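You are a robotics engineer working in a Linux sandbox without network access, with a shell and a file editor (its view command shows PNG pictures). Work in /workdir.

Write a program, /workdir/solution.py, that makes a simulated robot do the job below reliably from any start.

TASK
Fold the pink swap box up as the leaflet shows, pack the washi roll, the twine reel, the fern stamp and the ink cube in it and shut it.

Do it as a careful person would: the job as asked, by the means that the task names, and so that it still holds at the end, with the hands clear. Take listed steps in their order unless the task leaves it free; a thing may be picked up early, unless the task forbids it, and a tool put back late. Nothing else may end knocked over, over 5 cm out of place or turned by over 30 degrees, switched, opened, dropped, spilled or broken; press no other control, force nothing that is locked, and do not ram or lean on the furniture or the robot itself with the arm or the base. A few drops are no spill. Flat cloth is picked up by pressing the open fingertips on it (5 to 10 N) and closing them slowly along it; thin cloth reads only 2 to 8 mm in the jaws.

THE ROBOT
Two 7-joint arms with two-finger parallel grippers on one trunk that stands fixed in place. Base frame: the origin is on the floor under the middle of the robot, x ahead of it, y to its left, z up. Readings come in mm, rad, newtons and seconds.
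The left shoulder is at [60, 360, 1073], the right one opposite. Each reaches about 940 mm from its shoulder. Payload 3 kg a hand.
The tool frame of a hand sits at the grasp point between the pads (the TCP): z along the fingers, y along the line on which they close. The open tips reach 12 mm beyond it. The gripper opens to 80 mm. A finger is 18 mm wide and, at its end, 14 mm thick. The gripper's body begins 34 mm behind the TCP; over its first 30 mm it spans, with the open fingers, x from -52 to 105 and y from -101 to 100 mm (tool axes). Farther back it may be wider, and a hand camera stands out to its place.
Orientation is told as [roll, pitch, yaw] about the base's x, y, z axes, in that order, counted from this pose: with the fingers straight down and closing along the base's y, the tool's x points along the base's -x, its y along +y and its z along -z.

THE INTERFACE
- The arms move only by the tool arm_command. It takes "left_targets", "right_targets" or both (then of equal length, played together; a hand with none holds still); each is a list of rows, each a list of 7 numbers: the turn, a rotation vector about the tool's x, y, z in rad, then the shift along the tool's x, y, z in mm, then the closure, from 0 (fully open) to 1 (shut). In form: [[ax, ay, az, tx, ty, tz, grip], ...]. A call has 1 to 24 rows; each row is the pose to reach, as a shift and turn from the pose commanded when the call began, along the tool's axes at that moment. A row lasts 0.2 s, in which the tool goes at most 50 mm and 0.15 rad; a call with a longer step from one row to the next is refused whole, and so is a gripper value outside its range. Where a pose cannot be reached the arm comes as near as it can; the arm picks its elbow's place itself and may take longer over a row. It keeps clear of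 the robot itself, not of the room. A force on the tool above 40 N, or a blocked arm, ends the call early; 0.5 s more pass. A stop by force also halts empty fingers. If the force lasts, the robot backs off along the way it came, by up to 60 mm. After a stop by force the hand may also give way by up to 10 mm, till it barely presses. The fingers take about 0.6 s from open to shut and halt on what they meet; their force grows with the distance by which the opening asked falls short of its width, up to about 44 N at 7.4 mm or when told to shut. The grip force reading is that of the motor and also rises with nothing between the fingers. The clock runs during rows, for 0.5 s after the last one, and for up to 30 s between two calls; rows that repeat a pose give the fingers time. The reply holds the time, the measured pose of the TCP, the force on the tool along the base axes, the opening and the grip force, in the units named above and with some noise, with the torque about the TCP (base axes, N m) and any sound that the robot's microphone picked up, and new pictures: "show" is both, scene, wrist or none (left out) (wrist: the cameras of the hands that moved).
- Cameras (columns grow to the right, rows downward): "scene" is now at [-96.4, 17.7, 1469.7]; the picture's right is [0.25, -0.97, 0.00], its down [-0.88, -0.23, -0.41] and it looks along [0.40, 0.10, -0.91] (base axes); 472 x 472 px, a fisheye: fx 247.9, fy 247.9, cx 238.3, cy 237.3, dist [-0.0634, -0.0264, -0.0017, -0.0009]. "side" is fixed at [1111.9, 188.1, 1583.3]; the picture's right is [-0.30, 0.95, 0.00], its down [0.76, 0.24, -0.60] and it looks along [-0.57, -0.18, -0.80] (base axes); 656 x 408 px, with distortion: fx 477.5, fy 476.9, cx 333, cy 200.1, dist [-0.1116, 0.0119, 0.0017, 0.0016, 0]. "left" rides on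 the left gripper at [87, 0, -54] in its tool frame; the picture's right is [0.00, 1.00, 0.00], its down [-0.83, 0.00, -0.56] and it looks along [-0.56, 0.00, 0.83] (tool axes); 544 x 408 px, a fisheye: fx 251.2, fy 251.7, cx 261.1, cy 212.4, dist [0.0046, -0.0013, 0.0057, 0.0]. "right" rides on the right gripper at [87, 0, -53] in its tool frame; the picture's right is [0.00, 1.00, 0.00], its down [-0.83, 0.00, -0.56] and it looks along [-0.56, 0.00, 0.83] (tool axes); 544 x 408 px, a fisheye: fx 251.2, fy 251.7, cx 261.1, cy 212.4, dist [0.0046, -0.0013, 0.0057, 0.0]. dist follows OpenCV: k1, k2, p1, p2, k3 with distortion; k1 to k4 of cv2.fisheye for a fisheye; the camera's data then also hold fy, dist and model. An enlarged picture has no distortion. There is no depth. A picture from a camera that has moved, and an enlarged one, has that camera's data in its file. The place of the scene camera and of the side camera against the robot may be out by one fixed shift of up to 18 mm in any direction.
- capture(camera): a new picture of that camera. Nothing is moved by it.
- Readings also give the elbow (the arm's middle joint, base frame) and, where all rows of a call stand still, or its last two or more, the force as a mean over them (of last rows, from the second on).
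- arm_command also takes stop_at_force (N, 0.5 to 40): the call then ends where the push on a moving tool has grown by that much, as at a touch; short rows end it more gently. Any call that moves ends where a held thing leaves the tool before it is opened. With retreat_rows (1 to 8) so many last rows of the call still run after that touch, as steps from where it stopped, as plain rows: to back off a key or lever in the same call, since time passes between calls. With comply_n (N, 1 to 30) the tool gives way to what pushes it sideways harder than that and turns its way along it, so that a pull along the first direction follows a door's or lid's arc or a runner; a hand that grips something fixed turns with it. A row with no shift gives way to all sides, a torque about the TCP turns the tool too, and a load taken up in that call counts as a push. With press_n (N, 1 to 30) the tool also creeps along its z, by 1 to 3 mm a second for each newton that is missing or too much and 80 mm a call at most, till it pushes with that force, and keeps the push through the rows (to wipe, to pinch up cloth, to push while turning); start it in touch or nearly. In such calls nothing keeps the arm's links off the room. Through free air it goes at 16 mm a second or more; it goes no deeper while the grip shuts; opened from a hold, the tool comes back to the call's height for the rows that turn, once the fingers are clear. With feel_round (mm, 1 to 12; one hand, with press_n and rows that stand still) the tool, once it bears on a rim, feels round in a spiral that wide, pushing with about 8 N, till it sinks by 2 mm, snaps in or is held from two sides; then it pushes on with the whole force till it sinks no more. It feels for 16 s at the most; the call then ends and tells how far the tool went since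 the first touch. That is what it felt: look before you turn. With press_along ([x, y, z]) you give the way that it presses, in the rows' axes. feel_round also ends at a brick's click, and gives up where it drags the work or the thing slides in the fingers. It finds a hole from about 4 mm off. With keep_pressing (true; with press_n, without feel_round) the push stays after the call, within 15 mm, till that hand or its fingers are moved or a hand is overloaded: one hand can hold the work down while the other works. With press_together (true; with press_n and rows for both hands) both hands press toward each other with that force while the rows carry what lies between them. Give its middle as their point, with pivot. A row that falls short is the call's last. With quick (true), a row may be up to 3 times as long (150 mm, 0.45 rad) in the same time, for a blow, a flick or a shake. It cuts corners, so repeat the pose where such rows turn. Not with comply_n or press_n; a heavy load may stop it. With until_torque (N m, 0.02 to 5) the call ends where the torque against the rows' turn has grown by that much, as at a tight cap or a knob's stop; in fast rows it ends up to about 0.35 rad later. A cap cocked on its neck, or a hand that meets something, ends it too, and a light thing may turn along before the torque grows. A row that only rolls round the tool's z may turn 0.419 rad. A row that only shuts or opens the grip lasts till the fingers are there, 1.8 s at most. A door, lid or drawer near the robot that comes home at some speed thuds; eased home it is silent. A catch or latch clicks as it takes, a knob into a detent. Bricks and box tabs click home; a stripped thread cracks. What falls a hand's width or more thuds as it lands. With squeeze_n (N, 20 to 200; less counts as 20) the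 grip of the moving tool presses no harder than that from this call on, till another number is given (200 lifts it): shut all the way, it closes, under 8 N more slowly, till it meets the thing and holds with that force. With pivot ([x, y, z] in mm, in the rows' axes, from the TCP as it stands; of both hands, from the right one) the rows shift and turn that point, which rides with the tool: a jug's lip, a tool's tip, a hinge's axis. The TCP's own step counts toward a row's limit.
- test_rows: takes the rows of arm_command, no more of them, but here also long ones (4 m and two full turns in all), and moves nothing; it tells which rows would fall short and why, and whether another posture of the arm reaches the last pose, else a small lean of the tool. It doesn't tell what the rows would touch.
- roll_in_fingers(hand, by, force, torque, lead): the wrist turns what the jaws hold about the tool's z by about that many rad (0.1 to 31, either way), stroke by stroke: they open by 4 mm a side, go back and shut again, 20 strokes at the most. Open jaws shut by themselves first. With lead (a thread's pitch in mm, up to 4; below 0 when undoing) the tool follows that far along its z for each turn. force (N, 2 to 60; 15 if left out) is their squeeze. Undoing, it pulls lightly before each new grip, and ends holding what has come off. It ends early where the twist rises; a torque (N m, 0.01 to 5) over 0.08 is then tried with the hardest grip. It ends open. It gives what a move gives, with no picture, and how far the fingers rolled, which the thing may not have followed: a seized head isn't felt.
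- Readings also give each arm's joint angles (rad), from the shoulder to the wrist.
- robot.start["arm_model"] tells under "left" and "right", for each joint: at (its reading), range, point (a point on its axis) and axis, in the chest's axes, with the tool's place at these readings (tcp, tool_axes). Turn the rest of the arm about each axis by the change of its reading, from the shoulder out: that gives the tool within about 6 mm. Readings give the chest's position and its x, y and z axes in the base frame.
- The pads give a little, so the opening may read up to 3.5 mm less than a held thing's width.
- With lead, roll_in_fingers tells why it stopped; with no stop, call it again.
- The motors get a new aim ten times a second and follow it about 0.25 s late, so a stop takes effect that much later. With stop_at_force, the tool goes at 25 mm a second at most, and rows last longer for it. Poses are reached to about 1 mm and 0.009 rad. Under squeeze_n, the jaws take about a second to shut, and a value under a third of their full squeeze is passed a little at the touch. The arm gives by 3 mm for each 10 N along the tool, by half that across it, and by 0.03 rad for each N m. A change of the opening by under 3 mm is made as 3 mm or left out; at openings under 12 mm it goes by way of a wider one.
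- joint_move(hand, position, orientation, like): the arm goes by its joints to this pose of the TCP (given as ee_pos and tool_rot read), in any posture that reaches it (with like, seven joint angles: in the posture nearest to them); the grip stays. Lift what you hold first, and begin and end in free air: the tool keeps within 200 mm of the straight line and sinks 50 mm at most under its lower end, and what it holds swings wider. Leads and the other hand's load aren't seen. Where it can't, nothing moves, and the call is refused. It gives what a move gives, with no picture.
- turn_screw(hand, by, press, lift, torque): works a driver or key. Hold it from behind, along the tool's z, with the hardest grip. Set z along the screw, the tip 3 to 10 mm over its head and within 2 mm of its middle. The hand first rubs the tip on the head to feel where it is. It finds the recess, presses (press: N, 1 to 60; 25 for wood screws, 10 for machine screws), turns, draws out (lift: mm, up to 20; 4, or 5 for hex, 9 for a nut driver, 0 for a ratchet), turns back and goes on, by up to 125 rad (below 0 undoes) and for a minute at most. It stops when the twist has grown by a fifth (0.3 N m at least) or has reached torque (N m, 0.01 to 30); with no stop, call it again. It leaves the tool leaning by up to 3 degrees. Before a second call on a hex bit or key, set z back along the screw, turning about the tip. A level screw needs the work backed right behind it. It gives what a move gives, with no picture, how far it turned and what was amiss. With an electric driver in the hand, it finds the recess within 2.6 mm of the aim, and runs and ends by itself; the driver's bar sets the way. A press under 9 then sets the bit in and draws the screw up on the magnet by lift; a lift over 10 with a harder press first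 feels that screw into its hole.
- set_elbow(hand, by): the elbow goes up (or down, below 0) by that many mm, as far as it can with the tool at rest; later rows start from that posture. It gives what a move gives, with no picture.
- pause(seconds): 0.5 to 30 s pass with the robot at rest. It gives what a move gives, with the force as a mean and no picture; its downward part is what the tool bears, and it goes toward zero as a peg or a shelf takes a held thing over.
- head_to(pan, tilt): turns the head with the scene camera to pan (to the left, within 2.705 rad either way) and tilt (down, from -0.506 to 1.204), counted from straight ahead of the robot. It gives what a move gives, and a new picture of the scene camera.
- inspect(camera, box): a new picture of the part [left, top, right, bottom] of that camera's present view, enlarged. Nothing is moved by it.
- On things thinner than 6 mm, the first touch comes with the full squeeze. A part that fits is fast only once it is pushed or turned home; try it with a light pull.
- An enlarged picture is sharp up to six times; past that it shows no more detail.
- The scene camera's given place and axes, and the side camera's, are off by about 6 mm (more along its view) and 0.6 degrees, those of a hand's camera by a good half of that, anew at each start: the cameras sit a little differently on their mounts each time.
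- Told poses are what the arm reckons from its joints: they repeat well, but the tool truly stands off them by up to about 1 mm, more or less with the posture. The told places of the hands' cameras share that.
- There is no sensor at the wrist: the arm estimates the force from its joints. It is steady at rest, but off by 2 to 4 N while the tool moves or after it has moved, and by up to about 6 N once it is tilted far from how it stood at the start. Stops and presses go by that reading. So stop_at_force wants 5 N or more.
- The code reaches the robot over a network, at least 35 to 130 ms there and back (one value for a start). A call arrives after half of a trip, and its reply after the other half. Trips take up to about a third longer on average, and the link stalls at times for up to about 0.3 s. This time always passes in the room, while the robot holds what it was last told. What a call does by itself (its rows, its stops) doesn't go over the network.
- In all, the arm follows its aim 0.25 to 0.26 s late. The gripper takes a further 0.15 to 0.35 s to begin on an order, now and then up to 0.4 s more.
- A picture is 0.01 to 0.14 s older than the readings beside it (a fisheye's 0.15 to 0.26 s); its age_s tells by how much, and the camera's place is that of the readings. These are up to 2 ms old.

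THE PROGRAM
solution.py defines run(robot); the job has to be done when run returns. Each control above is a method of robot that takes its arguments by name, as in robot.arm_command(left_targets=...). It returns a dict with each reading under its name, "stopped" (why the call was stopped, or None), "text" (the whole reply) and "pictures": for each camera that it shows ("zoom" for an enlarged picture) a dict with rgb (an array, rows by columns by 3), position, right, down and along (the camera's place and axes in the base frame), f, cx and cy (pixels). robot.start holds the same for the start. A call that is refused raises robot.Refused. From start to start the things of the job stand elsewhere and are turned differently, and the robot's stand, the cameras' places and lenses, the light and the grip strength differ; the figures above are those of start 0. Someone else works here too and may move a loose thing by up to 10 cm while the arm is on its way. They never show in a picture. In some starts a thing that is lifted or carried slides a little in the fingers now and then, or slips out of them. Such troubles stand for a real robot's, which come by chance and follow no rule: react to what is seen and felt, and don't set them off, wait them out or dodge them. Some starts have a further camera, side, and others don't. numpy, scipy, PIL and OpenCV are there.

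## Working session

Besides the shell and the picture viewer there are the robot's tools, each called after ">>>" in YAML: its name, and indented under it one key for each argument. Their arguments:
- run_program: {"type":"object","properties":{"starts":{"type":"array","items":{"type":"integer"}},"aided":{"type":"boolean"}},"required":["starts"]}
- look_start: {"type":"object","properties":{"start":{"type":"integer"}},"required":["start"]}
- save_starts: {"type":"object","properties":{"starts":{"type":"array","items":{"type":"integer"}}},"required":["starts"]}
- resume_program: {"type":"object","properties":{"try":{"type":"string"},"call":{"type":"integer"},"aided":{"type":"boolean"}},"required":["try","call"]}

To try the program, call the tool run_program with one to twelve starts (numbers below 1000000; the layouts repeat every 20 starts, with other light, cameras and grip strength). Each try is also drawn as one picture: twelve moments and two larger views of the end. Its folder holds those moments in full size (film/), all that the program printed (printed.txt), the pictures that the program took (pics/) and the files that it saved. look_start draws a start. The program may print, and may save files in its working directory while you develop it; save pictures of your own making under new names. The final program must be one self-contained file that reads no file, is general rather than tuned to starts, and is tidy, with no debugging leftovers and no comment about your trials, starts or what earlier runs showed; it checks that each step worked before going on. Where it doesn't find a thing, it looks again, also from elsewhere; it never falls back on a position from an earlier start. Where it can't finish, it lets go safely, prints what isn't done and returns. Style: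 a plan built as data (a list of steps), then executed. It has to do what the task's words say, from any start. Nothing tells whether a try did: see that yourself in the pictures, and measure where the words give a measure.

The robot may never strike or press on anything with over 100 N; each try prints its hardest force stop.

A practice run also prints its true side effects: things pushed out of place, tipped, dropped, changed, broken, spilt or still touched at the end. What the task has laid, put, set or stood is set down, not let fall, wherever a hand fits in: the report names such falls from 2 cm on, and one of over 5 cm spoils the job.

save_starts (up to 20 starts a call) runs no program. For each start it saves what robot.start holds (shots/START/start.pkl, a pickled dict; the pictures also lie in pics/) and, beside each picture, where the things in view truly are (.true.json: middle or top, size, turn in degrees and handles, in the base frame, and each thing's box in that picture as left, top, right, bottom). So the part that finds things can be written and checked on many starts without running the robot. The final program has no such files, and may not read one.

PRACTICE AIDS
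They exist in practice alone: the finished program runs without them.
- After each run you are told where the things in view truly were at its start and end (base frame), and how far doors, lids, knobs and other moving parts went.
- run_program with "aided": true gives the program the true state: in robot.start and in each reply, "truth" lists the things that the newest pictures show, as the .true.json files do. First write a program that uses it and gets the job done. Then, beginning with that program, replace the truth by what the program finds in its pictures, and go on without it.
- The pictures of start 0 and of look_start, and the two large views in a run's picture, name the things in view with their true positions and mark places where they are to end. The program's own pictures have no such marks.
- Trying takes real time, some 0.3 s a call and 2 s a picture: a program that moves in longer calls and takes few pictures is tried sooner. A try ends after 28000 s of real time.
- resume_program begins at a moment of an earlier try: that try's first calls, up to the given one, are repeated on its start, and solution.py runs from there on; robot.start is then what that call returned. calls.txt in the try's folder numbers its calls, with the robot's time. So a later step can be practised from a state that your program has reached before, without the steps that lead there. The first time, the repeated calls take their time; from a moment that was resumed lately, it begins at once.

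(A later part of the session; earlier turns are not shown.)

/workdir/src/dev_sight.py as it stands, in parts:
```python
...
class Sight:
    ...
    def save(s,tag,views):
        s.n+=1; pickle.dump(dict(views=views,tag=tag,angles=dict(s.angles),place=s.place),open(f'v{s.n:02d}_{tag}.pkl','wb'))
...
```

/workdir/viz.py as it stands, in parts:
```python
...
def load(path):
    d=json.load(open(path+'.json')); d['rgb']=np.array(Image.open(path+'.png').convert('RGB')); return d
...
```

>>> run_program:
  starts: [111,103,105,104,107,115]
  aided: true

```text
start 111: the program ran to its end; ended at 154 s after 93 calls; force stops 0; side effects: none; picture: runs/054_start111/film.png
truly, at the start (base frame, mm): pink swap box middle [555.0, 222.0, 761.0], turned -7.0 degrees; washi roll middle [569.0, -139.0, 774.0], turned -112.0 degrees; pink swap box inside top [555.0, 223.0, 763.0], turned -7.0 degrees; twine reel middle [538.0, -213.0, 779.0], turned -112.0 degrees; fern stamp middle [495.0, -108.0, 775.0], turned -108.0 degrees; ink cube middle [464.0, -182.0, 774.0], turned -117.0 degrees; cream goods tray middle [517.0, -161.0, 766.0], turned -112.0 degrees; pink swap box front wall middle [542.0, 122.0, 761.0], turned to -0.0 degrees (shut 90.0, open 0.0); pink swap box left side middle [460.0, 233.0, 761.0], turned to 0.0 degrees (shut 90.0, open 0.0); pink swap box left front ear middle [447.0, 131.0, 761.0], turned to -0.0 degrees (shut 90.0, open 0.0); pink swap box wall top middle [539.0, 97.0, 761.0], turned to 0.0 degrees (shut 90.0, open 0.0); pink swap box inner wall middle [536.0, 72.0, 761.0], turned to 0.0 degrees (shut 90.0, open 0.0); box leaflet middle [755.0, 238.0, 883.0], turned -90.0 degrees; pink swap box right side middle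 [649.0, 210.0, 761.0], turned to 0.0 degrees (shut 90.0, open 0.0); journal cover middle [782.0, -185.0, 799.0], turned to -0.0 degrees (shut 0.0, open 192.0); pink swap box right front ear middle [636.0, 108.0, 761.0], turned to -0.0 degrees (shut 90.0, open 0.0)
truly, at the end (base frame, mm): pink swap box middle [522.0, 149.0, 761.0], turned -4.0 degrees; washi roll middle [496.0, 187.0, 773.0], turned -74.0 degrees; pink swap box inside top [522.0, 151.0, 763.0], turned -4.0 degrees; twine reel middle [553.0, 185.0, 778.0], turned 157.0 degrees; fern stamp middle [548.0, 123.0, 774.0], turned 176.0 degrees; ink cube middle [490.0, 127.0, 773.0], turned 176.0 degrees; pink swap box left side middle [426.0, 155.0, 762.0], turned to 0.0 degrees (shut 90.0, open 0.0); pink swap box front wall middle [515.0, 48.0, 762.0], turned to 0.1 degrees (shut 90.0, open 0.0); pink swap box left front ear middle [420.0, 52.0, 762.0], turned to 0.0 degrees (shut 90.0, open 0.0); pink swap box wall top middle [514.0, 23.0, 762.0], turned to -0.0 degrees (shut 90.0, open 0.0); pink swap box back wall middle [528.0, 249.0, 762.0], turned to 0.0 degrees (shut 90.0, open 0.0); pink swap box right side middle [617.0, 143.0, 762.0], turned to 0.0 degrees (shut 90.0, open 0.0); pink swap box inner wall middle [512.0, -1.0, 762.0], turned to -0.0 degrees (shut 90.0, open 0.0); pink swap box left back ear middle [433.0, 255.0, 762.0], turned to 0.1 degrees (shut 90.0, open 0.0); pink swap box right front ear middle [610.0, 40.0, 762.0], turned to 0.0 degrees (shut 90.0, open 0.0); pink swap box lid flap middle [540.0, 435.0, 762.0], turned to 0.0 degrees (shut 90.0, open 0.0)
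truly, parts that move: pink swap box front wall turns from 90 (shut) to 0 (open) degrees: -0 at the start, -0 to 0.1 on the way, 0.1 at the end; pink swap box left side turns from 90 (shut) to 0 (open) degrees: 0 at the start, 0 to 0 on the way, 0 at the end; pink swap box left front ear turns from 90 (shut) to 0 (open) degrees: -0 at the start, -0 to -0 on the way, 0 at the end; pink swap box wall top turns from 90 (shut) to 0 (open) degrees: 0 at the start, 0 to 0 on the way, -0 at the end; pink swap box inner wall turns from 90 (shut) to 0 (open) degrees: 0 at the start, 0 to 0 on the way, -0 at the end; pink swap box right side turns from 90 (shut) to 0 (open) degrees: 0 at the start, 0 to 0 on the way, 0 at the end; journal cover turns from 0 (shut) to 192 (open) degrees: -0 at the start, -0 to -0 on the way, -0 at the end; pink swap box right front ear turns from 90 (shut) to 0 (open) degrees: -0 at the start, -0 to -0 on the way, 0 at the end
30 drag
   box [521.  148.2  -3.5] 
54 pack the washi roll
76 pack the twine reel
102 pack the fern stamp
128 pack the ink cube
The box is folded, packed and shut.

start 103: the program ran to its end; ended at 100 s after 64 calls; force stops 0; side effects: washi roll was let fall 4 cm into its place; picture: runs/054_start103/film.png
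truly, at the start (base frame, mm): pink swap box middle [725.0, 219.0, 761.0], turned -1.0 degrees; washi roll middle [655.0, -88.0, 774.0], turned 4.0 degrees; pink swap box inside top [725.0, 221.0, 763.0], turned -1.0 degrees; twine reel middle [735.0, -82.0, 779.0], turned 4.0 degrees; fern stamp middle [661.0, -168.0, 775.0], turned 8.0 degrees; ink cube middle [741.0, -162.0, 774.0], turned -1.0 degrees; pink swap box left side middle [630.0, 221.0, 761.0], turned to 0.0 degrees (shut 90.0, open 0.0); pink swap box left front ear middle [628.0, 118.0, 761.0], turned to -0.0 degrees (shut 90.0, open 0.0); pink swap box left back ear middle [631.0, 321.0, 761.0], turned to 0.0 degrees (shut 90.0, open 0.0); cream goods tray middle [698.0, -125.0, 766.0], turned 4.0 degrees; pink swap box front wall middle [724.0, 119.0, 761.0], turned to -0.0 degrees (shut 90.0, open 0.0); pink swap box wall top middle [723.0, 94.0, 761.0], turned to 0.0 degrees (shut 90.0, open 0.0); pink swap box back wall middle [727.0, 320.0, 761.0], turned to -0.0 degrees (shut 90.0, open 0.0); pink swap box left lid wing middle [642.0, 420.0, 761.0], turned to 0.0 degrees (shut 90.0, open 0.0); pink swap box inner wall middle [723.0, 69.0, 761.0], turned to 0.0 degrees (shut 90.0, open 0.0); pink swap box lid middle [728.0, 416.0, 761.0], turned to 0.0 degrees (shut 90.0, open 0.0)
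truly, at the end (base frame, mm): pink swap box middle [687.0, 165.0, 761.0], turned -1.0 degrees; washi roll middle [658.0, 180.0, 773.0], turned 100.0 degrees; pink swap box inside top [688.0, 167.0, 763.0], turned -1.0 degrees; twine reel middle [735.0, -82.0, 779.0], turned 4.0 degrees; fern stamp middle [661.0, -168.0, 775.0], turned 8.0 degrees; ink cube middle [741.0, -162.0, 774.0], turned -1.0 degrees; pink swap box left side middle [592.0, 167.0, 762.0], turned to 0.0 degrees (shut 90.0, open 0.0); pink swap box lid flap middle [695.0, 452.0, 761.0], turned to 0.0 degrees (shut 90.0, open 0.0); pink swap box back wall middle [690.0, 266.0, 761.0], turned to 0.0 degrees (shut 90.0, open 0.0); pink swap box left back ear middle [595.0, 267.0, 762.0], turned to 0.0 degrees (shut 90.0, open 0.0); pink swap box front wall middle [685.0, 64.0, 762.0], turned to 0.0 degrees (shut 90.0, open 0.0); pink swap box lid middle [692.0, 361.0, 761.0], turned to -0.0 degrees (shut 90.0, open 0.0); pink swap box right lid wing middle [778.0, 362.0, 762.0], turned to 0.0 degrees (shut 90.0, open 0.0); pink swap box right side middle [783.0, 162.0, 762.0], turned to 0.0 degrees (shut 90.0, open 0.0); pink swap box left front ear middle [589.0, 64.0, 762.0], turned to 0.0 degrees (shut 90.0, open 0.0); pink swap box wall top middle [684.0, 39.0, 762.0], turned to -0.0 degrees (shut 90.0, open 0.0)
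truly, parts that move: pink swap box left side turns from 90 (shut) to 0 (open) degrees: 0 at the start, 0 to 0 on the way, 0 at the end; pink swap box left front ear turns from 90 (shut) to 0 (open) degrees: -0 at the start, -0 to -0 on the way, 0 at the end; pink swap box left back ear turns from 90 (shut) to 0 (open) degrees: 0 at the start, 0 to 0 on the way, 0 at the end; pink swap box front wall turns from 90 (shut) to 0 (open) degrees: -0 at the start, -0 to -0 on the way, 0 at the end; pink swap box wall top turns from 90 (shut) to 0 (open) degrees: 0 at the start, 0 to 0 on the way, -0 at the end; pink swap box back wall turns from 90 (shut) to 0 (open) degrees: -0 at the start, -0 to -0 on the way, 0 at the end; pink swap box left lid wing turns from 90 (shut) to 0 (open) degrees: 0 at the start, 0 to 0 on the way, 0 at the end; pink swap box inner wall turns from 90 (shut) to 0 (open) degrees: 0 at the start, 0 to 0 on the way, -0 at the end
31 drag
   box [687.  164.8  -1.5] 
54 pack the washi roll
   !! pack 776 ['right hand out of reach, approached as far as the arm can: row 15 (row 15: the arm is stretched; short by 5.0 mm and 0.035 rad)'] [-0.24, 0.53, 0.11, 1.69, -0.07, 0.93, -1.68] [0.61, 1.39, 0.49, 0.45, -0.48, 1.35, -1.71]
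Trouble in "pack the washi roll": a pose is out of reach
   !! pack 767 ['right hand out of reach, approached as far as the arm can: row 1 (row 1: the arm is stretched; short by 12.0 mm and 0.0 rad)'] [-0.25, 0.53, 0.11, 1.69, -0.07, 0.93, -1.68] [0.68, 1.46, 0.25, 0.4, -0.25, 1.3, -0.19]
Trouble in "pack the washi roll": a pose is out of reach
   !! pack 767 ['right hand out of reach, approached as far as the arm can: row 1 (row 1: the arm is stretched; short by 24.0 mm and 0.0 rad)'] [-0.25, 0.53, 0.11, 1.69, -0.07, 0.93, -1.68] [0.71, 1.41, 0.08, 0.45, -0.08, 1.28, -0.21]
Trouble in "pack the washi roll": a pose is out of reach
Not done: pack the washi roll; pack the twine reel; pack the fern stamp; pack the ink cube

start 105: the program ran to its end; ended at 182 s after 111 calls; force stops 0; side effects: none; picture: runs/054_start105/film.png
truly, at the start (base frame, mm): pink swap box middle [502.0, 80.0, 761.0], turned -1.0 degrees; washi roll middle [419.0, -237.0, 774.0], turned 30.0 degrees; pink swap box inside top [502.0, 82.0, 763.0], turned -1.0 degrees; twine reel middle [488.0, -197.0, 779.0], turned 30.0 degrees; fern stamp middle [459.0, -307.0, 775.0], turned 34.0 degrees; ink cube middle [528.0, -267.0, 774.0], turned 25.0 degrees; pink swap box front wall middle [500.0, -20.0, 761.0], turned to -0.0 degrees (shut 90.0, open 0.0); pink swap box left side middle [406.0, 82.0, 761.0], turned to 0.0 degrees (shut 90.0, open 0.0); pink swap box wall top middle [499.0, -45.0, 761.0], turned to 0.0 degrees (shut 90.0, open 0.0); pink swap box left front ear middle [404.0, -20.0, 761.0], turned to -0.0 degrees (shut 90.0, open 0.0); pink swap box inner wall middle [499.0, -70.0, 761.0], turned to 0.0 degrees (shut 90.0, open 0.0); pink swap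 box right side middle [598.0, 78.0, 761.0], turned to 0.0 degrees (shut 90.0, open 0.0); pink swap box right front ear middle [595.0, -25.0, 761.0], turned to -0.0 degrees (shut 90.0, open 0.0); pink swap box back wall middle [504.0, 181.0, 761.0], turned to -0.0 degrees (shut 90.0, open 0.0); pink swap box left back ear middle [409.0, 182.0, 761.0], turned to 0.0 degrees (shut 90.0, open 0.0); cream goods tray middle [474.0, -252.0, 766.0], turned 30.0 degrees
truly, at the end (base frame, mm): pink swap box middle [485.0, 103.0, 761.0], turned 0.0 degrees; washi roll middle [456.0, 140.0, 773.0], turned -160.0 degrees; pink swap box inside top [485.0, 105.0, 763.0], turned 0.0 degrees; twine reel middle [513.0, 141.0, 778.0], turned -20.0 degrees; fern stamp middle [514.0, 80.0, 774.0], turned 0.0 degrees; ink cube middle [454.0, 80.0, 773.0], turned 90.0 degrees; pink swap box left side middle [389.0, 104.0, 762.0], turned to 0.0 degrees (shut 90.0, open 0.0); pink swap box front wall middle [485.0, 2.0, 762.0], turned to 0.1 degrees (shut 90.0, open 0.0); pink swap box left front ear middle [389.0, 1.0, 762.0], turned to 0.0 degrees (shut 90.0, open 0.0); pink swap box wall top middle [485.0, -22.0, 762.0], turned to -0.0 degrees (shut 90.0, open 0.0); pink swap box back wall middle [485.0, 204.0, 762.0], turned to 0.1 degrees (shut 90.0, open 0.0); pink swap box right side middle [581.0, 103.0, 762.0], turned to 0.0 degrees (shut 90.0, open 0.0); pink swap box inner wall middle [485.0, -47.0, 762.0], turned to -0.0 degrees (shut 90.0, open 0.0); pink swap box left back ear middle [390.0, 204.0, 762.0], turned to 0.0 degrees (shut 90.0, open 0.0); pink swap box right front ear middle [580.0, 0.0, 762.0], turned to 0.0 degrees (shut 90.0, open 0.0); pink swap box lid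 middle [486.0, 299.0, 762.0], turned to -0.1 degrees (shut 90.0, open 0.0)
truly, parts that move: pink swap box front wall turns from 90 (shut) to 0 (open) degrees: -0 at the start, -0 to 0.1 on the way, 0.1 at the end; pink swap box left side turns from 90 (shut) to 0 (open) degrees: 0 at the start, 0 to 0 on the way, 0 at the end; pink swap box wall top turns from 90 (shut) to 0 (open) degrees: 0 at the start, 0 to 0 on the way, -0 at the end; pink swap box left front ear turns from 90 (shut) to 0 (open) degrees: -0 at the start, -0 to -0 on the way, 0 at the end; pink swap box inner wall turns from 90 (shut) to 0 (open) degrees: 0 at the start, 0 to 0 on the way, -0 at the end; pink swap box right side turns from 90 (shut) to 0 (open) degrees: 0 at the start, 0 to 0 on the way, 0 at the end; pink swap box right front ear turns from 90 (shut) to 0 (open) degrees: -0 at the start, -0 to -0 on the way, 0 at the end; pink swap box back wall turns from 90 (shut) to 0 (open) degrees: -0 at the start, -0 to 0.1 on the way, 0.1 at the end
31 drag
   box [485. 103.   0.] 
53 pack the washi roll
Trouble in "pack the washi roll": stopped in row 14 (right hand): the held thing left the tool; the commanded pose is now the measured one
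98 pack the twine reel
   MOVED twine reel [ 488. -197.  764.] {'name': 'twine reel', 'centre': [448.0, -237.0, 779.0], 'size': [36.0, 36.0, 30.0], 'yaw': 28.0, 'tilt': 0, 'foot_top_z': [764.0, 794.0]}
128 pack the fern stamp
156 pack the ink cube
The box is folded, packed and shut.

start 104: the program ran to its end; ended at 115 s after 66 calls; force stops 0; side effects: none; picture: runs/054_start104/film.png
truly, at the start (base frame, mm): pink swap box middle [580.0, 232.0, 761.0], turned 25.0 degrees; washi roll middle [595.0, -53.0, 774.0], turned -80.0 degrees; pink swap box inside top [580.0, 234.0, 763.0], turned 25.0 degrees; twine reel middle [608.0, -132.0, 779.0], turned -80.0 degrees; fern stamp middle [516.0, -66.0, 775.0], turned -76.0 degrees; ink cube middle [529.0, -145.0, 774.0], turned -85.0 degrees; journal cover middle [832.0, -185.0, 799.0], turned to -0.0 degrees (shut 0.0, open 192.0); cream goods tray middle [562.0, -99.0, 766.0], turned -80.0 degrees; brown junk journal middle [838.0, -192.0, 779.0], turned -102.0 degrees; pink swap box back wall middle [538.0, 323.0, 761.0], turned to -0.0 degrees (shut 90.0, open 0.0); pink swap box left back ear middle [451.0, 282.0, 761.0], turned to 0.0 degrees (shut 90.0, open 0.0); pink swap box lid middle [497.0, 410.0, 761.0], turned to -0.0 degrees (shut 90.0, open 0.0); pink swap box left lid wing middle [418.0, 376.0, 761.0], turned to 0.0 degrees (shut 90.0, open 0.0); pink swap box left side middle [494.0, 192.0, 761.0], turned to 0.0 degrees (shut 90.0, open 0.0); pink swap box right back ear middle [624.0, 363.0, 761.0], turned to 0.0 degrees (shut 90.0, open 0.0); pink swap box inner wall middle [644.0, 96.0, 761.0], turned to 0.0 degrees (shut 90.0, open 0.0)
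truly, at the end (base frame, mm): pink swap box middle [585.0, 182.0, 762.0], turned 8.0 degrees; washi roll middle [595.0, -53.0, 774.0], turned -80.0 degrees; pink swap box inside top [585.0, 184.0, 763.0], turned 8.0 degrees; twine reel middle [608.0, -132.0, 779.0], turned -80.0 degrees; fern stamp middle [516.0, -66.0, 775.0], turned -76.0 degrees; ink cube middle [529.0, -145.0, 774.0], turned -85.0 degrees; pink swap box inner wall middle [604.0, 33.0, 762.0], turned to -0.0 degrees (shut 90.0, open 0.0); pink swap box lid middle [559.0, 377.0, 761.0], turned to 0.0 degrees (shut 90.0, open 0.0); pink swap box lid flap middle [547.0, 467.0, 761.0], turned to 0.0 degrees (shut 90.0, open 0.0); pink swap box wall top middle [601.0, 58.0, 762.0], turned to -0.0 degrees (shut 90.0, open 0.0); pink swap box front wall middle [598.0, 82.0, 762.0], turned to 0.0 degrees (shut 90.0, open 0.0); pink swap box left lid wing middle [474.0, 368.0, 762.0], turned to 0.0 degrees (shut 90.0, open 0.0); pink swap box right lid wing middle [644.0, 391.0, 762.0], turned to 0.0 degrees (shut 90.0, open 0.0); cream goods tray middle [562.0, -99.0, 766.0], turned -80.0 degrees; pink swap box right front ear middle [693.0, 93.0, 762.0], turned to 0.0 degrees (shut 90.0, open 0.0); pink swap box left front ear middle [504.0, 68.0, 762.0], turned to 0.0 degrees (shut 90.0, open 0.0)
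truly, parts that move: journal cover turns from 0 (shut) to 192 (open) degrees: -0 at the start, -0 to -0 on the way, -0 at the end; pink swap box back wall turns from 90 (shut) to 0 (open) degrees: -0 at the start, -0 to -0 on the way, -0 at the end; pink swap box left back ear turns from 90 (shut) to 0 (open) degrees: 0 at the start, 0 to 0 on the way, 0 at the end; pink swap box lid turns from 90 (shut) to 0 (open) degrees: -0 at the start, -0 to -0 on the way, 0 at the end; pink swap box left lid wing turns from 90 (shut) to 0 (open) degrees: 0 at the start, 0 to 0 on the way, 0 at the end; pink swap box left side turns from 90 (shut) to 0 (open) degrees: 0 at the start, 0 to 0 on the way, 0 at the end; pink swap box right back ear turns from 90 (shut) to 0 (open) degrees: 0 at the start, 0 to 0 on the way, 0 at the end; pink swap box inner wall turns from 90 (shut) to 0 (open) degrees: 0 at the start, 0 to 0 on the way, -0 at the end
31 drag
   box [584.  201.9  16.1] 
   box [585.1 186.2  11.5] 
   box [585.  183.    8.7] 
   box [584.8 182.2   7.5] 
Not done: drag; pack the washi roll; pack the twine reel; pack the fern stamp; pack the ink cube

start 107: the program ran to its end; ended at 153 s after 93 calls; force stops 0; side effects: none; picture: runs/054_start107/film.png
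truly, at the start (base frame, mm): pink swap box middle [541.0, 128.0, 761.0], turned 6.0 degrees; washi roll middle [585.0, -123.0, 774.0], turned -105.0 degrees; pink swap box inside top [541.0, 130.0, 763.0], turned 6.0 degrees; twine reel middle [564.0, -200.0, 779.0], turned -105.0 degrees; fern stamp middle [508.0, -102.0, 775.0], turned -101.0 degrees; ink cube middle [487.0, -179.0, 774.0], turned -110.0 degrees; pink swap box right side middle [636.0, 138.0, 761.0], turned to 0.0 degrees (shut 90.0, open 0.0); pink swap box back wall middle [531.0, 228.0, 761.0], turned to -0.0 degrees (shut 90.0, open 0.0); pink swap box left side middle [446.0, 118.0, 761.0], turned to 0.0 degrees (shut 90.0, open 0.0); pink swap box front wall middle [551.0, 28.0, 761.0], turned to -0.0 degrees (shut 90.0, open 0.0); pink swap box right back ear middle [626.0, 237.0, 761.0], turned to 0.0 degrees (shut 90.0, open 0.0); box leaflet middle [757.0, 256.0, 883.0], turned -91.0 degrees; cream goods tray middle [536.0, -151.0, 766.0], turned -105.0 degrees; pink swap box left back ear middle [436.0, 218.0, 761.0], turned to 0.0 degrees (shut 90.0, open 0.0); pink swap box wall top middle [554.0, 3.0, 761.0], turned to 0.0 degrees (shut 90.0, open 0.0); pink swap box right front ear middle [647.0, 36.0, 761.0], turned to -0.0 degrees (shut 90.0, open 0.0)
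truly, at the end (base frame, mm): pink swap box middle [529.0, 133.0, 761.0], turned 4.0 degrees; washi roll middle [496.0, 168.0, 773.0], turned -66.0 degrees; pink swap box inside top [529.0, 135.0, 763.0], turned 4.0 degrees; twine reel middle [555.0, 173.0, 778.0], turned 164.0 degrees; fern stamp middle [560.0, 111.0, 774.0], turned -176.0 degrees; ink cube middle [501.0, 107.0, 773.0], turned -176.0 degrees; pink swap box left side middle [434.0, 127.0, 762.0], turned to 0.0 degrees (shut 90.0, open 0.0); pink swap box front wall middle [536.0, 33.0, 762.0], turned to 0.1 degrees (shut 90.0, open 0.0); pink swap box left front ear middle [441.0, 24.0, 762.0], turned to 0.0 degrees (shut 90.0, open 0.0); pink swap box wall top middle [537.0, 8.0, 762.0], turned to -0.0 degrees (shut 90.0, open 0.0); pink swap box back wall middle [522.0, 234.0, 762.0], turned to 0.0 degrees (shut 90.0, open 0.0); pink swap box right side middle [625.0, 139.0, 762.0], turned to 0.0 degrees (shut 90.0, open 0.0); pink swap box inner wall middle [539.0, -17.0, 762.0], turned to -0.0 degrees (shut 90.0, open 0.0); pink swap box left back ear middle [427.0, 227.0, 762.0], turned to 0.0 degrees (shut 90.0, open 0.0); pink swap box right front ear middle [631.0, 37.0, 762.0], turned to 0.0 degrees (shut 90.0, open 0.0); pink swap box lid middle [516.0, 329.0, 762.0], turned to -0.0 degrees (shut 90.0, open 0.0)
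truly, parts that move: pink swap box right side turns from 90 (shut) to 0 (open) degrees: 0 at the start, 0 to 0 on the way, 0 at the end; pink swap box back wall turns from 90 (shut) to 0 (open) degrees: -0 at the start, -0 to -0 on the way, 0 at the end; pink swap box left side turns from 90 (shut) to 0 (open) degrees: 0 at the start, 0 to 0 on the way, 0 at the end; pink swap box front wall turns from 90 (shut) to 0 (open) degrees: -0 at the start, -0 to 0.1 on the way, 0.1 at the end; pink swap box right back ear turns from 90 (shut) to 0 (open) degrees: 0 at the start, 0 to 0 on the way, 0 at the end; pink swap box left back ear turns from 90 (shut) to 0 (open) degrees: 0 at the start, 0 to 0 on the way, 0 at the end; pink swap box wall top turns from 90 (shut) to 0 (open) degrees: 0 at the start, 0 to 0 on the way, -0 at the end; pink swap box right front ear turns from 90 (shut) to 0 (open) degrees: -0 at the start, -0 to -0 on the way, 0 at the end
30 drag
   box [528.3 133.    4. ] 
52 pack the washi roll
74 pack the twine reel
101 pack the fern stamp
126 pack the ink cube
The box is folded, packed and shut.

start 115: the program ran to its end; ended at 79 s after 52 calls; force stops 0; side effects: none; picture: runs/054_start115/film.png
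truly, at the start (base frame, mm): pink swap box middle [629.0, 235.0, 761.0], turned 2.0 degrees; washi roll middle [680.0, -1.0, 774.0], turned -92.0 degrees; pink swap box inside top [629.0, 237.0, 763.0], turned 2.0 degrees; twine reel middle [677.0, -81.0, 779.0], turned -92.0 degrees; fern stamp middle [600.0, 2.0, 775.0], turned -88.0 degrees; ink cube middle [597.0, -78.0, 774.0], turned -97.0 degrees; cream goods tray middle [638.0, -40.0, 766.0], turned -92.0 degrees; pink swap box back wall middle [625.0, 336.0, 761.0], turned to -0.0 degrees (shut 90.0, open 0.0); box leaflet middle [865.0, 350.0, 883.0], turned -90.0 degrees; pink swap box right side middle [724.0, 239.0, 761.0], turned to 0.0 degrees (shut 90.0, open 0.0); pink swap box left side middle [533.0, 232.0, 761.0], turned to 0.0 degrees (shut 90.0, open 0.0); pink swap box right back ear middle [720.0, 339.0, 761.0], turned to 0.0 degrees (shut 90.0, open 0.0); pink swap box left back ear middle [530.0, 332.0, 761.0], turned to 0.0 degrees (shut 90.0, open 0.0); pink swap box lid middle [621.0, 431.0, 761.0], turned to 0.0 degrees (shut 90.0, open 0.0); pink swap box front wall middle [633.0, 134.0, 761.0], turned to -0.0 degrees (shut 90.0, open 0.0); pink swap box inner wall middle [634.0, 85.0, 761.0], turned to 0.0 degrees (shut 90.0, open 0.0)
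truly, at the end (base frame, mm): pink swap box middle [629.0, 235.0, 762.0], turned 2.0 degrees; washi roll middle [613.0, 226.0, 773.0], turned -72.0 degrees; pink swap box inside top [629.0, 237.0, 763.0], turned 2.0 degrees; twine reel middle [677.0, -81.0, 779.0], turned -92.0 degrees; fern stamp middle [600.0, 2.0, 775.0], turned -88.0 degrees; ink cube middle [597.0, -78.0, 774.0], turned -97.0 degrees; pink swap box left side middle [533.0, 232.0, 762.0], turned to 0.0 degrees (shut 90.0, open 0.0); pink swap box lid middle [621.0, 431.0, 761.0], turned to 0.0 degrees (shut 90.0, open 0.0); pink swap box front wall middle [633.0, 134.0, 762.0], turned to 0.0 degrees (shut 90.0, open 0.0); pink swap box back wall middle [625.0, 336.0, 761.0], turned to -0.0 degrees (shut 90.0, open 0.0); pink swap box right side middle [724.0, 239.0, 762.0], turned to 0.0 degrees (shut 90.0, open 0.0); pink swap box wall top middle [633.0, 110.0, 762.0], turned to -0.0 degrees (shut 90.0, open 0.0); pink swap box left lid wing middle [535.0, 431.0, 761.0], turned to 0.0 degrees (shut 90.0, open 0.0); pink swap box left front ear middle [537.0, 129.0, 762.0], turned to 0.0 degrees (shut 90.0, open 0.0); pink swap box right lid wing middle [707.0, 437.0, 761.0], turned to 0.0 degrees (shut 90.0, open 0.0); pink swap box left back ear middle [530.0, 332.0, 762.0], turned to 0.0 degrees (shut 90.0, open 0.0)
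truly, parts that move: pink swap box back wall turns from 90 (shut) to 0 (open) degrees: -0 at the start, -0 to -0 on the way, -0 at the end; pink swap box right side turns from 90 (shut) to 0 (open) degrees: 0 at the start, 0 to 0 on the way, 0 at the end; pink swap box left side turns from 90 (shut) to 0 (open) degrees: 0 at the start, 0 to 0 on the way, 0 at the end; pink swap box right back ear turns from 90 (shut) to 0 (open) degrees: 0 at the start, 0 to 0 on the way, 0 at the end; pink swap box left back ear turns from 90 (shut) to 0 (open) degrees: 0 at the start, 0 to 0 on the way, 0 at the end; pink swap box lid turns from 90 (shut) to 0 (open) degrees: 0 at the start, 0 to 0 on the way, 0 at the end; pink swap box front wall turns from 90 (shut) to 0 (open) degrees: -0 at the start, -0 to -0 on the way, 0 at the end; pink swap box inner wall turns from 90 (shut) to 0 (open) degrees: 0 at the start, 0 to 0 on the way, 0 at the end
31 pack the washi roll
   !! pack 776 ['right hand out of reach, approached as far as the arm can: row 9 (row 9: the arm is stretched; short by 17.0 mm and 0.017 rad)'] [-0.21, 0.21, 0.12, 2.16, -0.03, 0.77, -1.64] [0.68, 1.35, 0.45, 0.52, -0.46, 1.32, -1.76]
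Trouble in "pack the washi roll": a pose is out of reach
   !! pack 767 ['right hand out of reach, approached as far as the arm can: row 1 (row 1: the arm is stretched; short by 12.0 mm and 0.0 rad)'] [-0.21, 0.21, 0.12, 2.16, -0.03, 0.77, -1.64] [0.74, 1.43, 0.26, 0.46, -0.28, 1.27, -0.24]
Trouble in "pack the washi roll": a pose is out of reach
   !! pack 767 ['right hand out of reach, approached as far as the arm can: row 1 (row 1: the arm is stretched; short by 12.0 mm and 0.0 rad)'] [-0.21, 0.21, 0.12, 2.16, -0.03, 0.77, -1.64] [0.74, 1.41, 0.27, 0.48, -0.27, 1.26, -0.23]
Trouble in "pack the washi roll": a pose is out of reach
Not done: pack the washi roll; pack the twine reel; pack the fern stamp; pack the ink cube
```

```bash
cd /workdir; sed -n '/pack the washi/,/pack the fern/p' runs/054_start105/trace.txt | cut -c1-200; python3 - <<'E'
import pickle,glob,numpy as np
from PIL import Image
ims=[]
for r,fs in(('054_start105',('item_washi','item_twine')),('054_start111',('item_fern','item_ink')),('054_start107',('item_twine',))):
  for f in sorted(glob.glob(f'runs/{r}/v*.pkl')):
    if any(x in f for x in fs):
        d=pickle.load(open(f,'rb')); ims+=[v['rgb'][:,40:500] for v in d['views']]; print(f,[(v['truth'].get('washi roll',{}).get('centre'),v['truth'].get('washi roll',{}).get('tilt')) for v in d['views']])
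while len(ims)%4: ims.append(ims[0]*0)
Image.fromarray(np.vstack([np.hstack(ims[i:i+4]) for i in range(0,len(ims),4)])).save('my/a.png')
E
```

```text
== pack the washi roll
54.3 find_item:346 r [ -11.5 -279.9  157.9] F[ 0.2  1.  -1.1] w80.0 
55.8 find_item:350 r [ -66.8 -340.5  100.5] F[ 1.  -0.2 -0.3] w80.0 
57.0 find_item:350 r [ -66.5 -340.4   48.4] F[-1.   0.4  0.1] w80.0 
58.2 pack:766 r [ -67.3 -340.6   99.9] F[ 0.2  1.8 -0.4] w80.0 
59.2 pack:766 r [ -65.5 -339.4   99.8] F[-0.3  2.2 -1. ] w61.0 
60.4 pack:766 r [ -65.3 -339.5   47.9] F[ 0.8  2.1 -0.2] w61.0 
62.4 pack:767 r [ -66.  -339.7   13. ] F[0.1 0.8 0.5] w61.0 
64.8 pack:769 r [ -66.  -339.7   13. ] F[1.  1.1 0.1] w43.2 
66.0 pack:775 r [ -66.3 -341.3   69. ] F[ 1.2 -0.2 -1.7] w43.2 
69.6 pack:776 r [-27.   36.4  69. ] F[ 1.1 -0.5 -0.3] w37.0 stopped in row 14 (right hand): the held thing left the tool; the comm
71.4 let_go:439 r [-26.9  36.3  69.1] F[ 1.1 -0.3 -0.4] w47.1 
72.8 let_go:440 r [-27.2  36.  149.8] F[-0.3  0.4 -1. ] w47.1 
75.6 find_item:346 r [ -11.2 -280.2  158.6] F[ 2.4  1.  -0.4] w80.0 
78.0 find_item:350 r [-25.6  36.2  99.8] F[-1.   0.1  1. ] w80.0 
79.2 find_item:350 r [-24.4  36.1  47.3] F[ 0.1  0.3 -0.6] w80.0 
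80.5 pack:766 r [-25.   37.   99.5] F[0.3 1.7 0. ] w80.0 
81.5 pack:766 r [-25.9  35.9 100. ] F[ 1.5  1.3 -0.6] w61.0 
82.7 pack:766 r [-25.4  36.   47.5] F[ 2.4 -0.9  0.8] w61.0 
84.7 pack:767 r [-26.8  35.5  12. ] F[-0.2  0.2  1.1] w61.0 
86.9 pack:769 r [-26.7  35.3  12. ] F[-0.3  0.3  1. ] w43.2 
88.1 pack:775 r [-26.9  35.7  68.3] F[ 1.6  0.4 -1.3] w43.2 
91.6 pack:776 r [-27.9  36.7  67.9] F[ 1.3  1.1 -0.9] w43.2 
94.8 pack:778 r [-28.2  36.8  11.7] F[-1.5 -0.9 -0.3] w43.2 stopped in row 2 (right hand): the force on the tool changed by as muc
96.4 pack:780 r [-28.2  36.7  11.7] F[-1.6 -0.9 -0.3] w51.3 
98.0 pack:781 r [-27.6  37.1  78.7] F[ 0.6  0.9 -0.5] w51.3 
== pack the twine reel
99.4 find_item:346 r [-27.8  37.1 149.8] F[ 0.3  1.5 -0.8] w51.3 
102.2 find_item:346 r [   5.5 -285.7  158.7] F[ 0.8  1.4 -1. ] w77.5 
103.6 find_item:350 r [   3.1 -299.2   99.7] F[ 0.9  0.7 -0.2] w77.5 
104.7 find_item:350 r [   3.8 -299.8   57.4] F[ 0.1 -2.1 -1.1] w77.5 
106.0 find_item:350 r [   3.4 -299.3   99.7] F[-0.1 -0.5 -0.7] w77.5 
107.2 find_item:350 r [ -37.  -340.3  100.7] F[1.8 0.9 1.1] w77.5 
108.2 find_item:350 r [ -37.4 -339.2   59.1] F[-0.9  1.9  0.9] w77.5 
109.5 pack:766 r [ -36.9 -340.    99.3] F[-0.9  0.1 -1. ] w77.5 
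110.5 pack:766 r [ -36.7 -339.6  100.5] F[-0.9  0.1 -1. ] w51.5 
111.4 pack:766 r [ -37.3 -340.4   58.3] F[ 0.7 -0.6 -0.6] w51.5 
113.8 pack:767 r [ -37.3 -339.3   12.4] F[ 1.3 -0.2  0.4] w51.5 
116.3 pack:769 r [ -37.4 -339.4   12.7] F[ 1.1 -0.2  0.2] w35.6 
117.6 pack:775 r [ -37.1 -339.2   69.2] F[ 1.4 -1.  -1.2] w35.6 
121.0 pack:776 r [29.7 38.7 67.3] F[ 0.2  0.3 -0.5] w35.6 
124.2 pack:778 r [29.1 37.9 11.4] F[-0.3 -0.4 -0.2] w35.4 stopped in row 2 (right hand): the force on the tool changed by as muc
126.0 pack:780 r [29.1 38.  11.4] F[-0.4 -0.4 -0.1] w41.4 
127.6 pack:781 r [29.5 37.9 77.9] F[ 1.2 -0.3 -0.3] w41.4 
== pack the fern stamp
runs/054_start105/v04_item_washi.pkl [([419.0, -237.0, 774.0], 0), ([419.0, -237.0, 774.0], 0)]
runs/054_start105/v05_item_washi.pkl [([459.0, 139.0, 773.0], 0), ([459.0, 139.0, 773.0], 0)]
runs/054_start105/v06_item_twine.pkl [([456.0, 140.0, 773.0], 0), ([456.0, 140.0, 773.0], 0), ([456.0, 140.0, 773.0], 0)]
runs/054_start111/v06_item_fern.pkl [([496.0, 187.0, 773.0], 0), ([496.0, 187.0, 773.0], 0)]
runs/054_start111/v07_item_ink.pkl [([496.0, 187.0, 773.0], 0), ([496.0, 187.0, 773.0], 0)]
runs/054_start107/v05_item_twine.pkl [([496.0, 168.0, 773.0], 0), ([496.0, 168.0, 773.0], 0)]
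```

View /workdir/my/a.png

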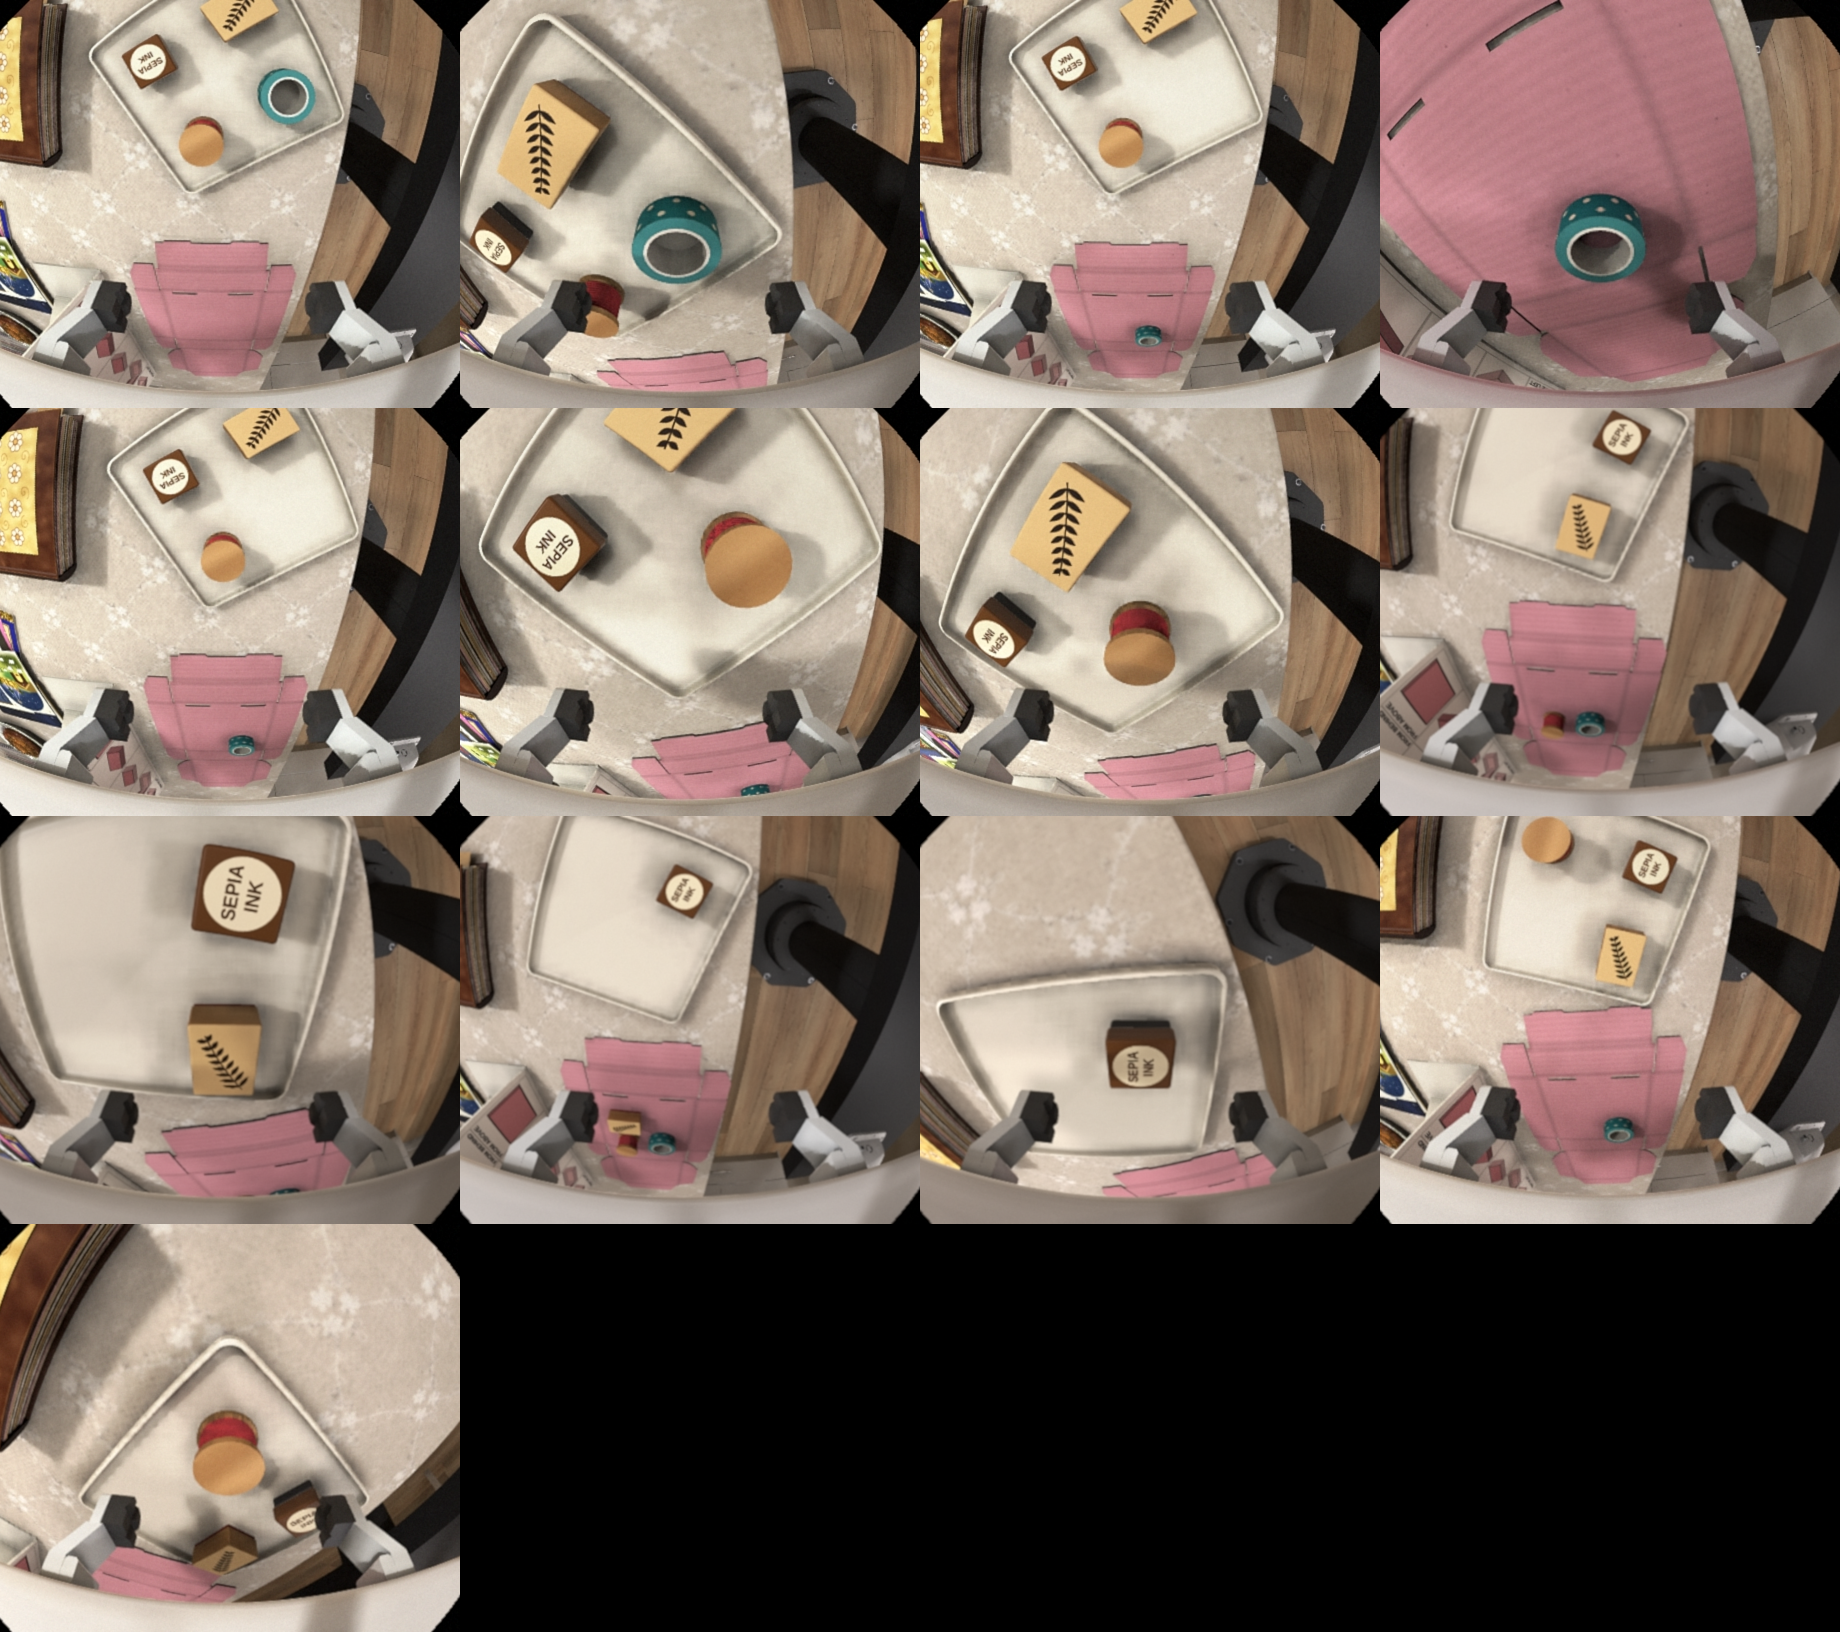

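```bash
cd /workdir; python3 - <<'E'
import pickle,glob,numpy as np,cv2
from PIL import Image
print({(c,p.get('model'),p['rgb'].shape,round(p['f'],-1)) for k in range(20) for c,p in pickle.load(open(f'shots/{k}/start.pkl','rb'))['pictures'].items()})
ims=[]
for f,i,box in(('053_start0/v08',0,(170,230,370,380)),('053_start0/v08',1,(160,150,360,300)),('053_start0/v16',0,(150,120,400,307)),('054_start111/v01',5,(200,20,480,230))):
    v=pickle.load(open(glob.glob(f'runs/{f}*')[0],'rb'))['views'][i]; a=v['rgb'].astype(np.float32); l,t,r,b=box
    c=a[...,0]+a[...,2]-2*a[...,1]; L=np.log(a.sum(2)+40); g=cv2.GaussianBlur(L,(0,0),0.7); e=np.hypot(cv2.Sobel(g,-1,1,0),cv2.Sobel(g,-1,0,1))/8
    row=[a,np.dstack([c*2+20]*3),np.dstack([e*2500]*3)]
    ims.append(np.hstack([cv2.resize(np.clip(x[t:b,l:r],0,255).astype(np.uint8),(640,480),interpolation=cv2.INTER_NEAREST) for x in row]))
Image.fromarray(np.vstack(ims)).save('my/a.png')
E
```

```text
{('side', 'radial', (408, 656, 3), 450.0), ('scene', 'fisheye', (472, 472, 3), 250.0), ('side', 'radial', (408, 656, 3), 510.0), ('side', 'radial', (408, 656, 3), 420.0), ('side', 'radial', (408, 656, 3), 500.0), ('left', 'fisheye', (408, 544, 3), 250.0), ('right', 'fisheye', (408, 544, 3), 250.0), ('side', 'radial', (408, 656, 3), 410.0), ('side', 'radial', (408, 656, 3), 390.0), ('side', 'radial', (408, 656, 3), 480.0), ('side', 'radial', (408, 656, 3), 470.0), ('side', 'radial', (408, 656, 3), 460.0)}
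```

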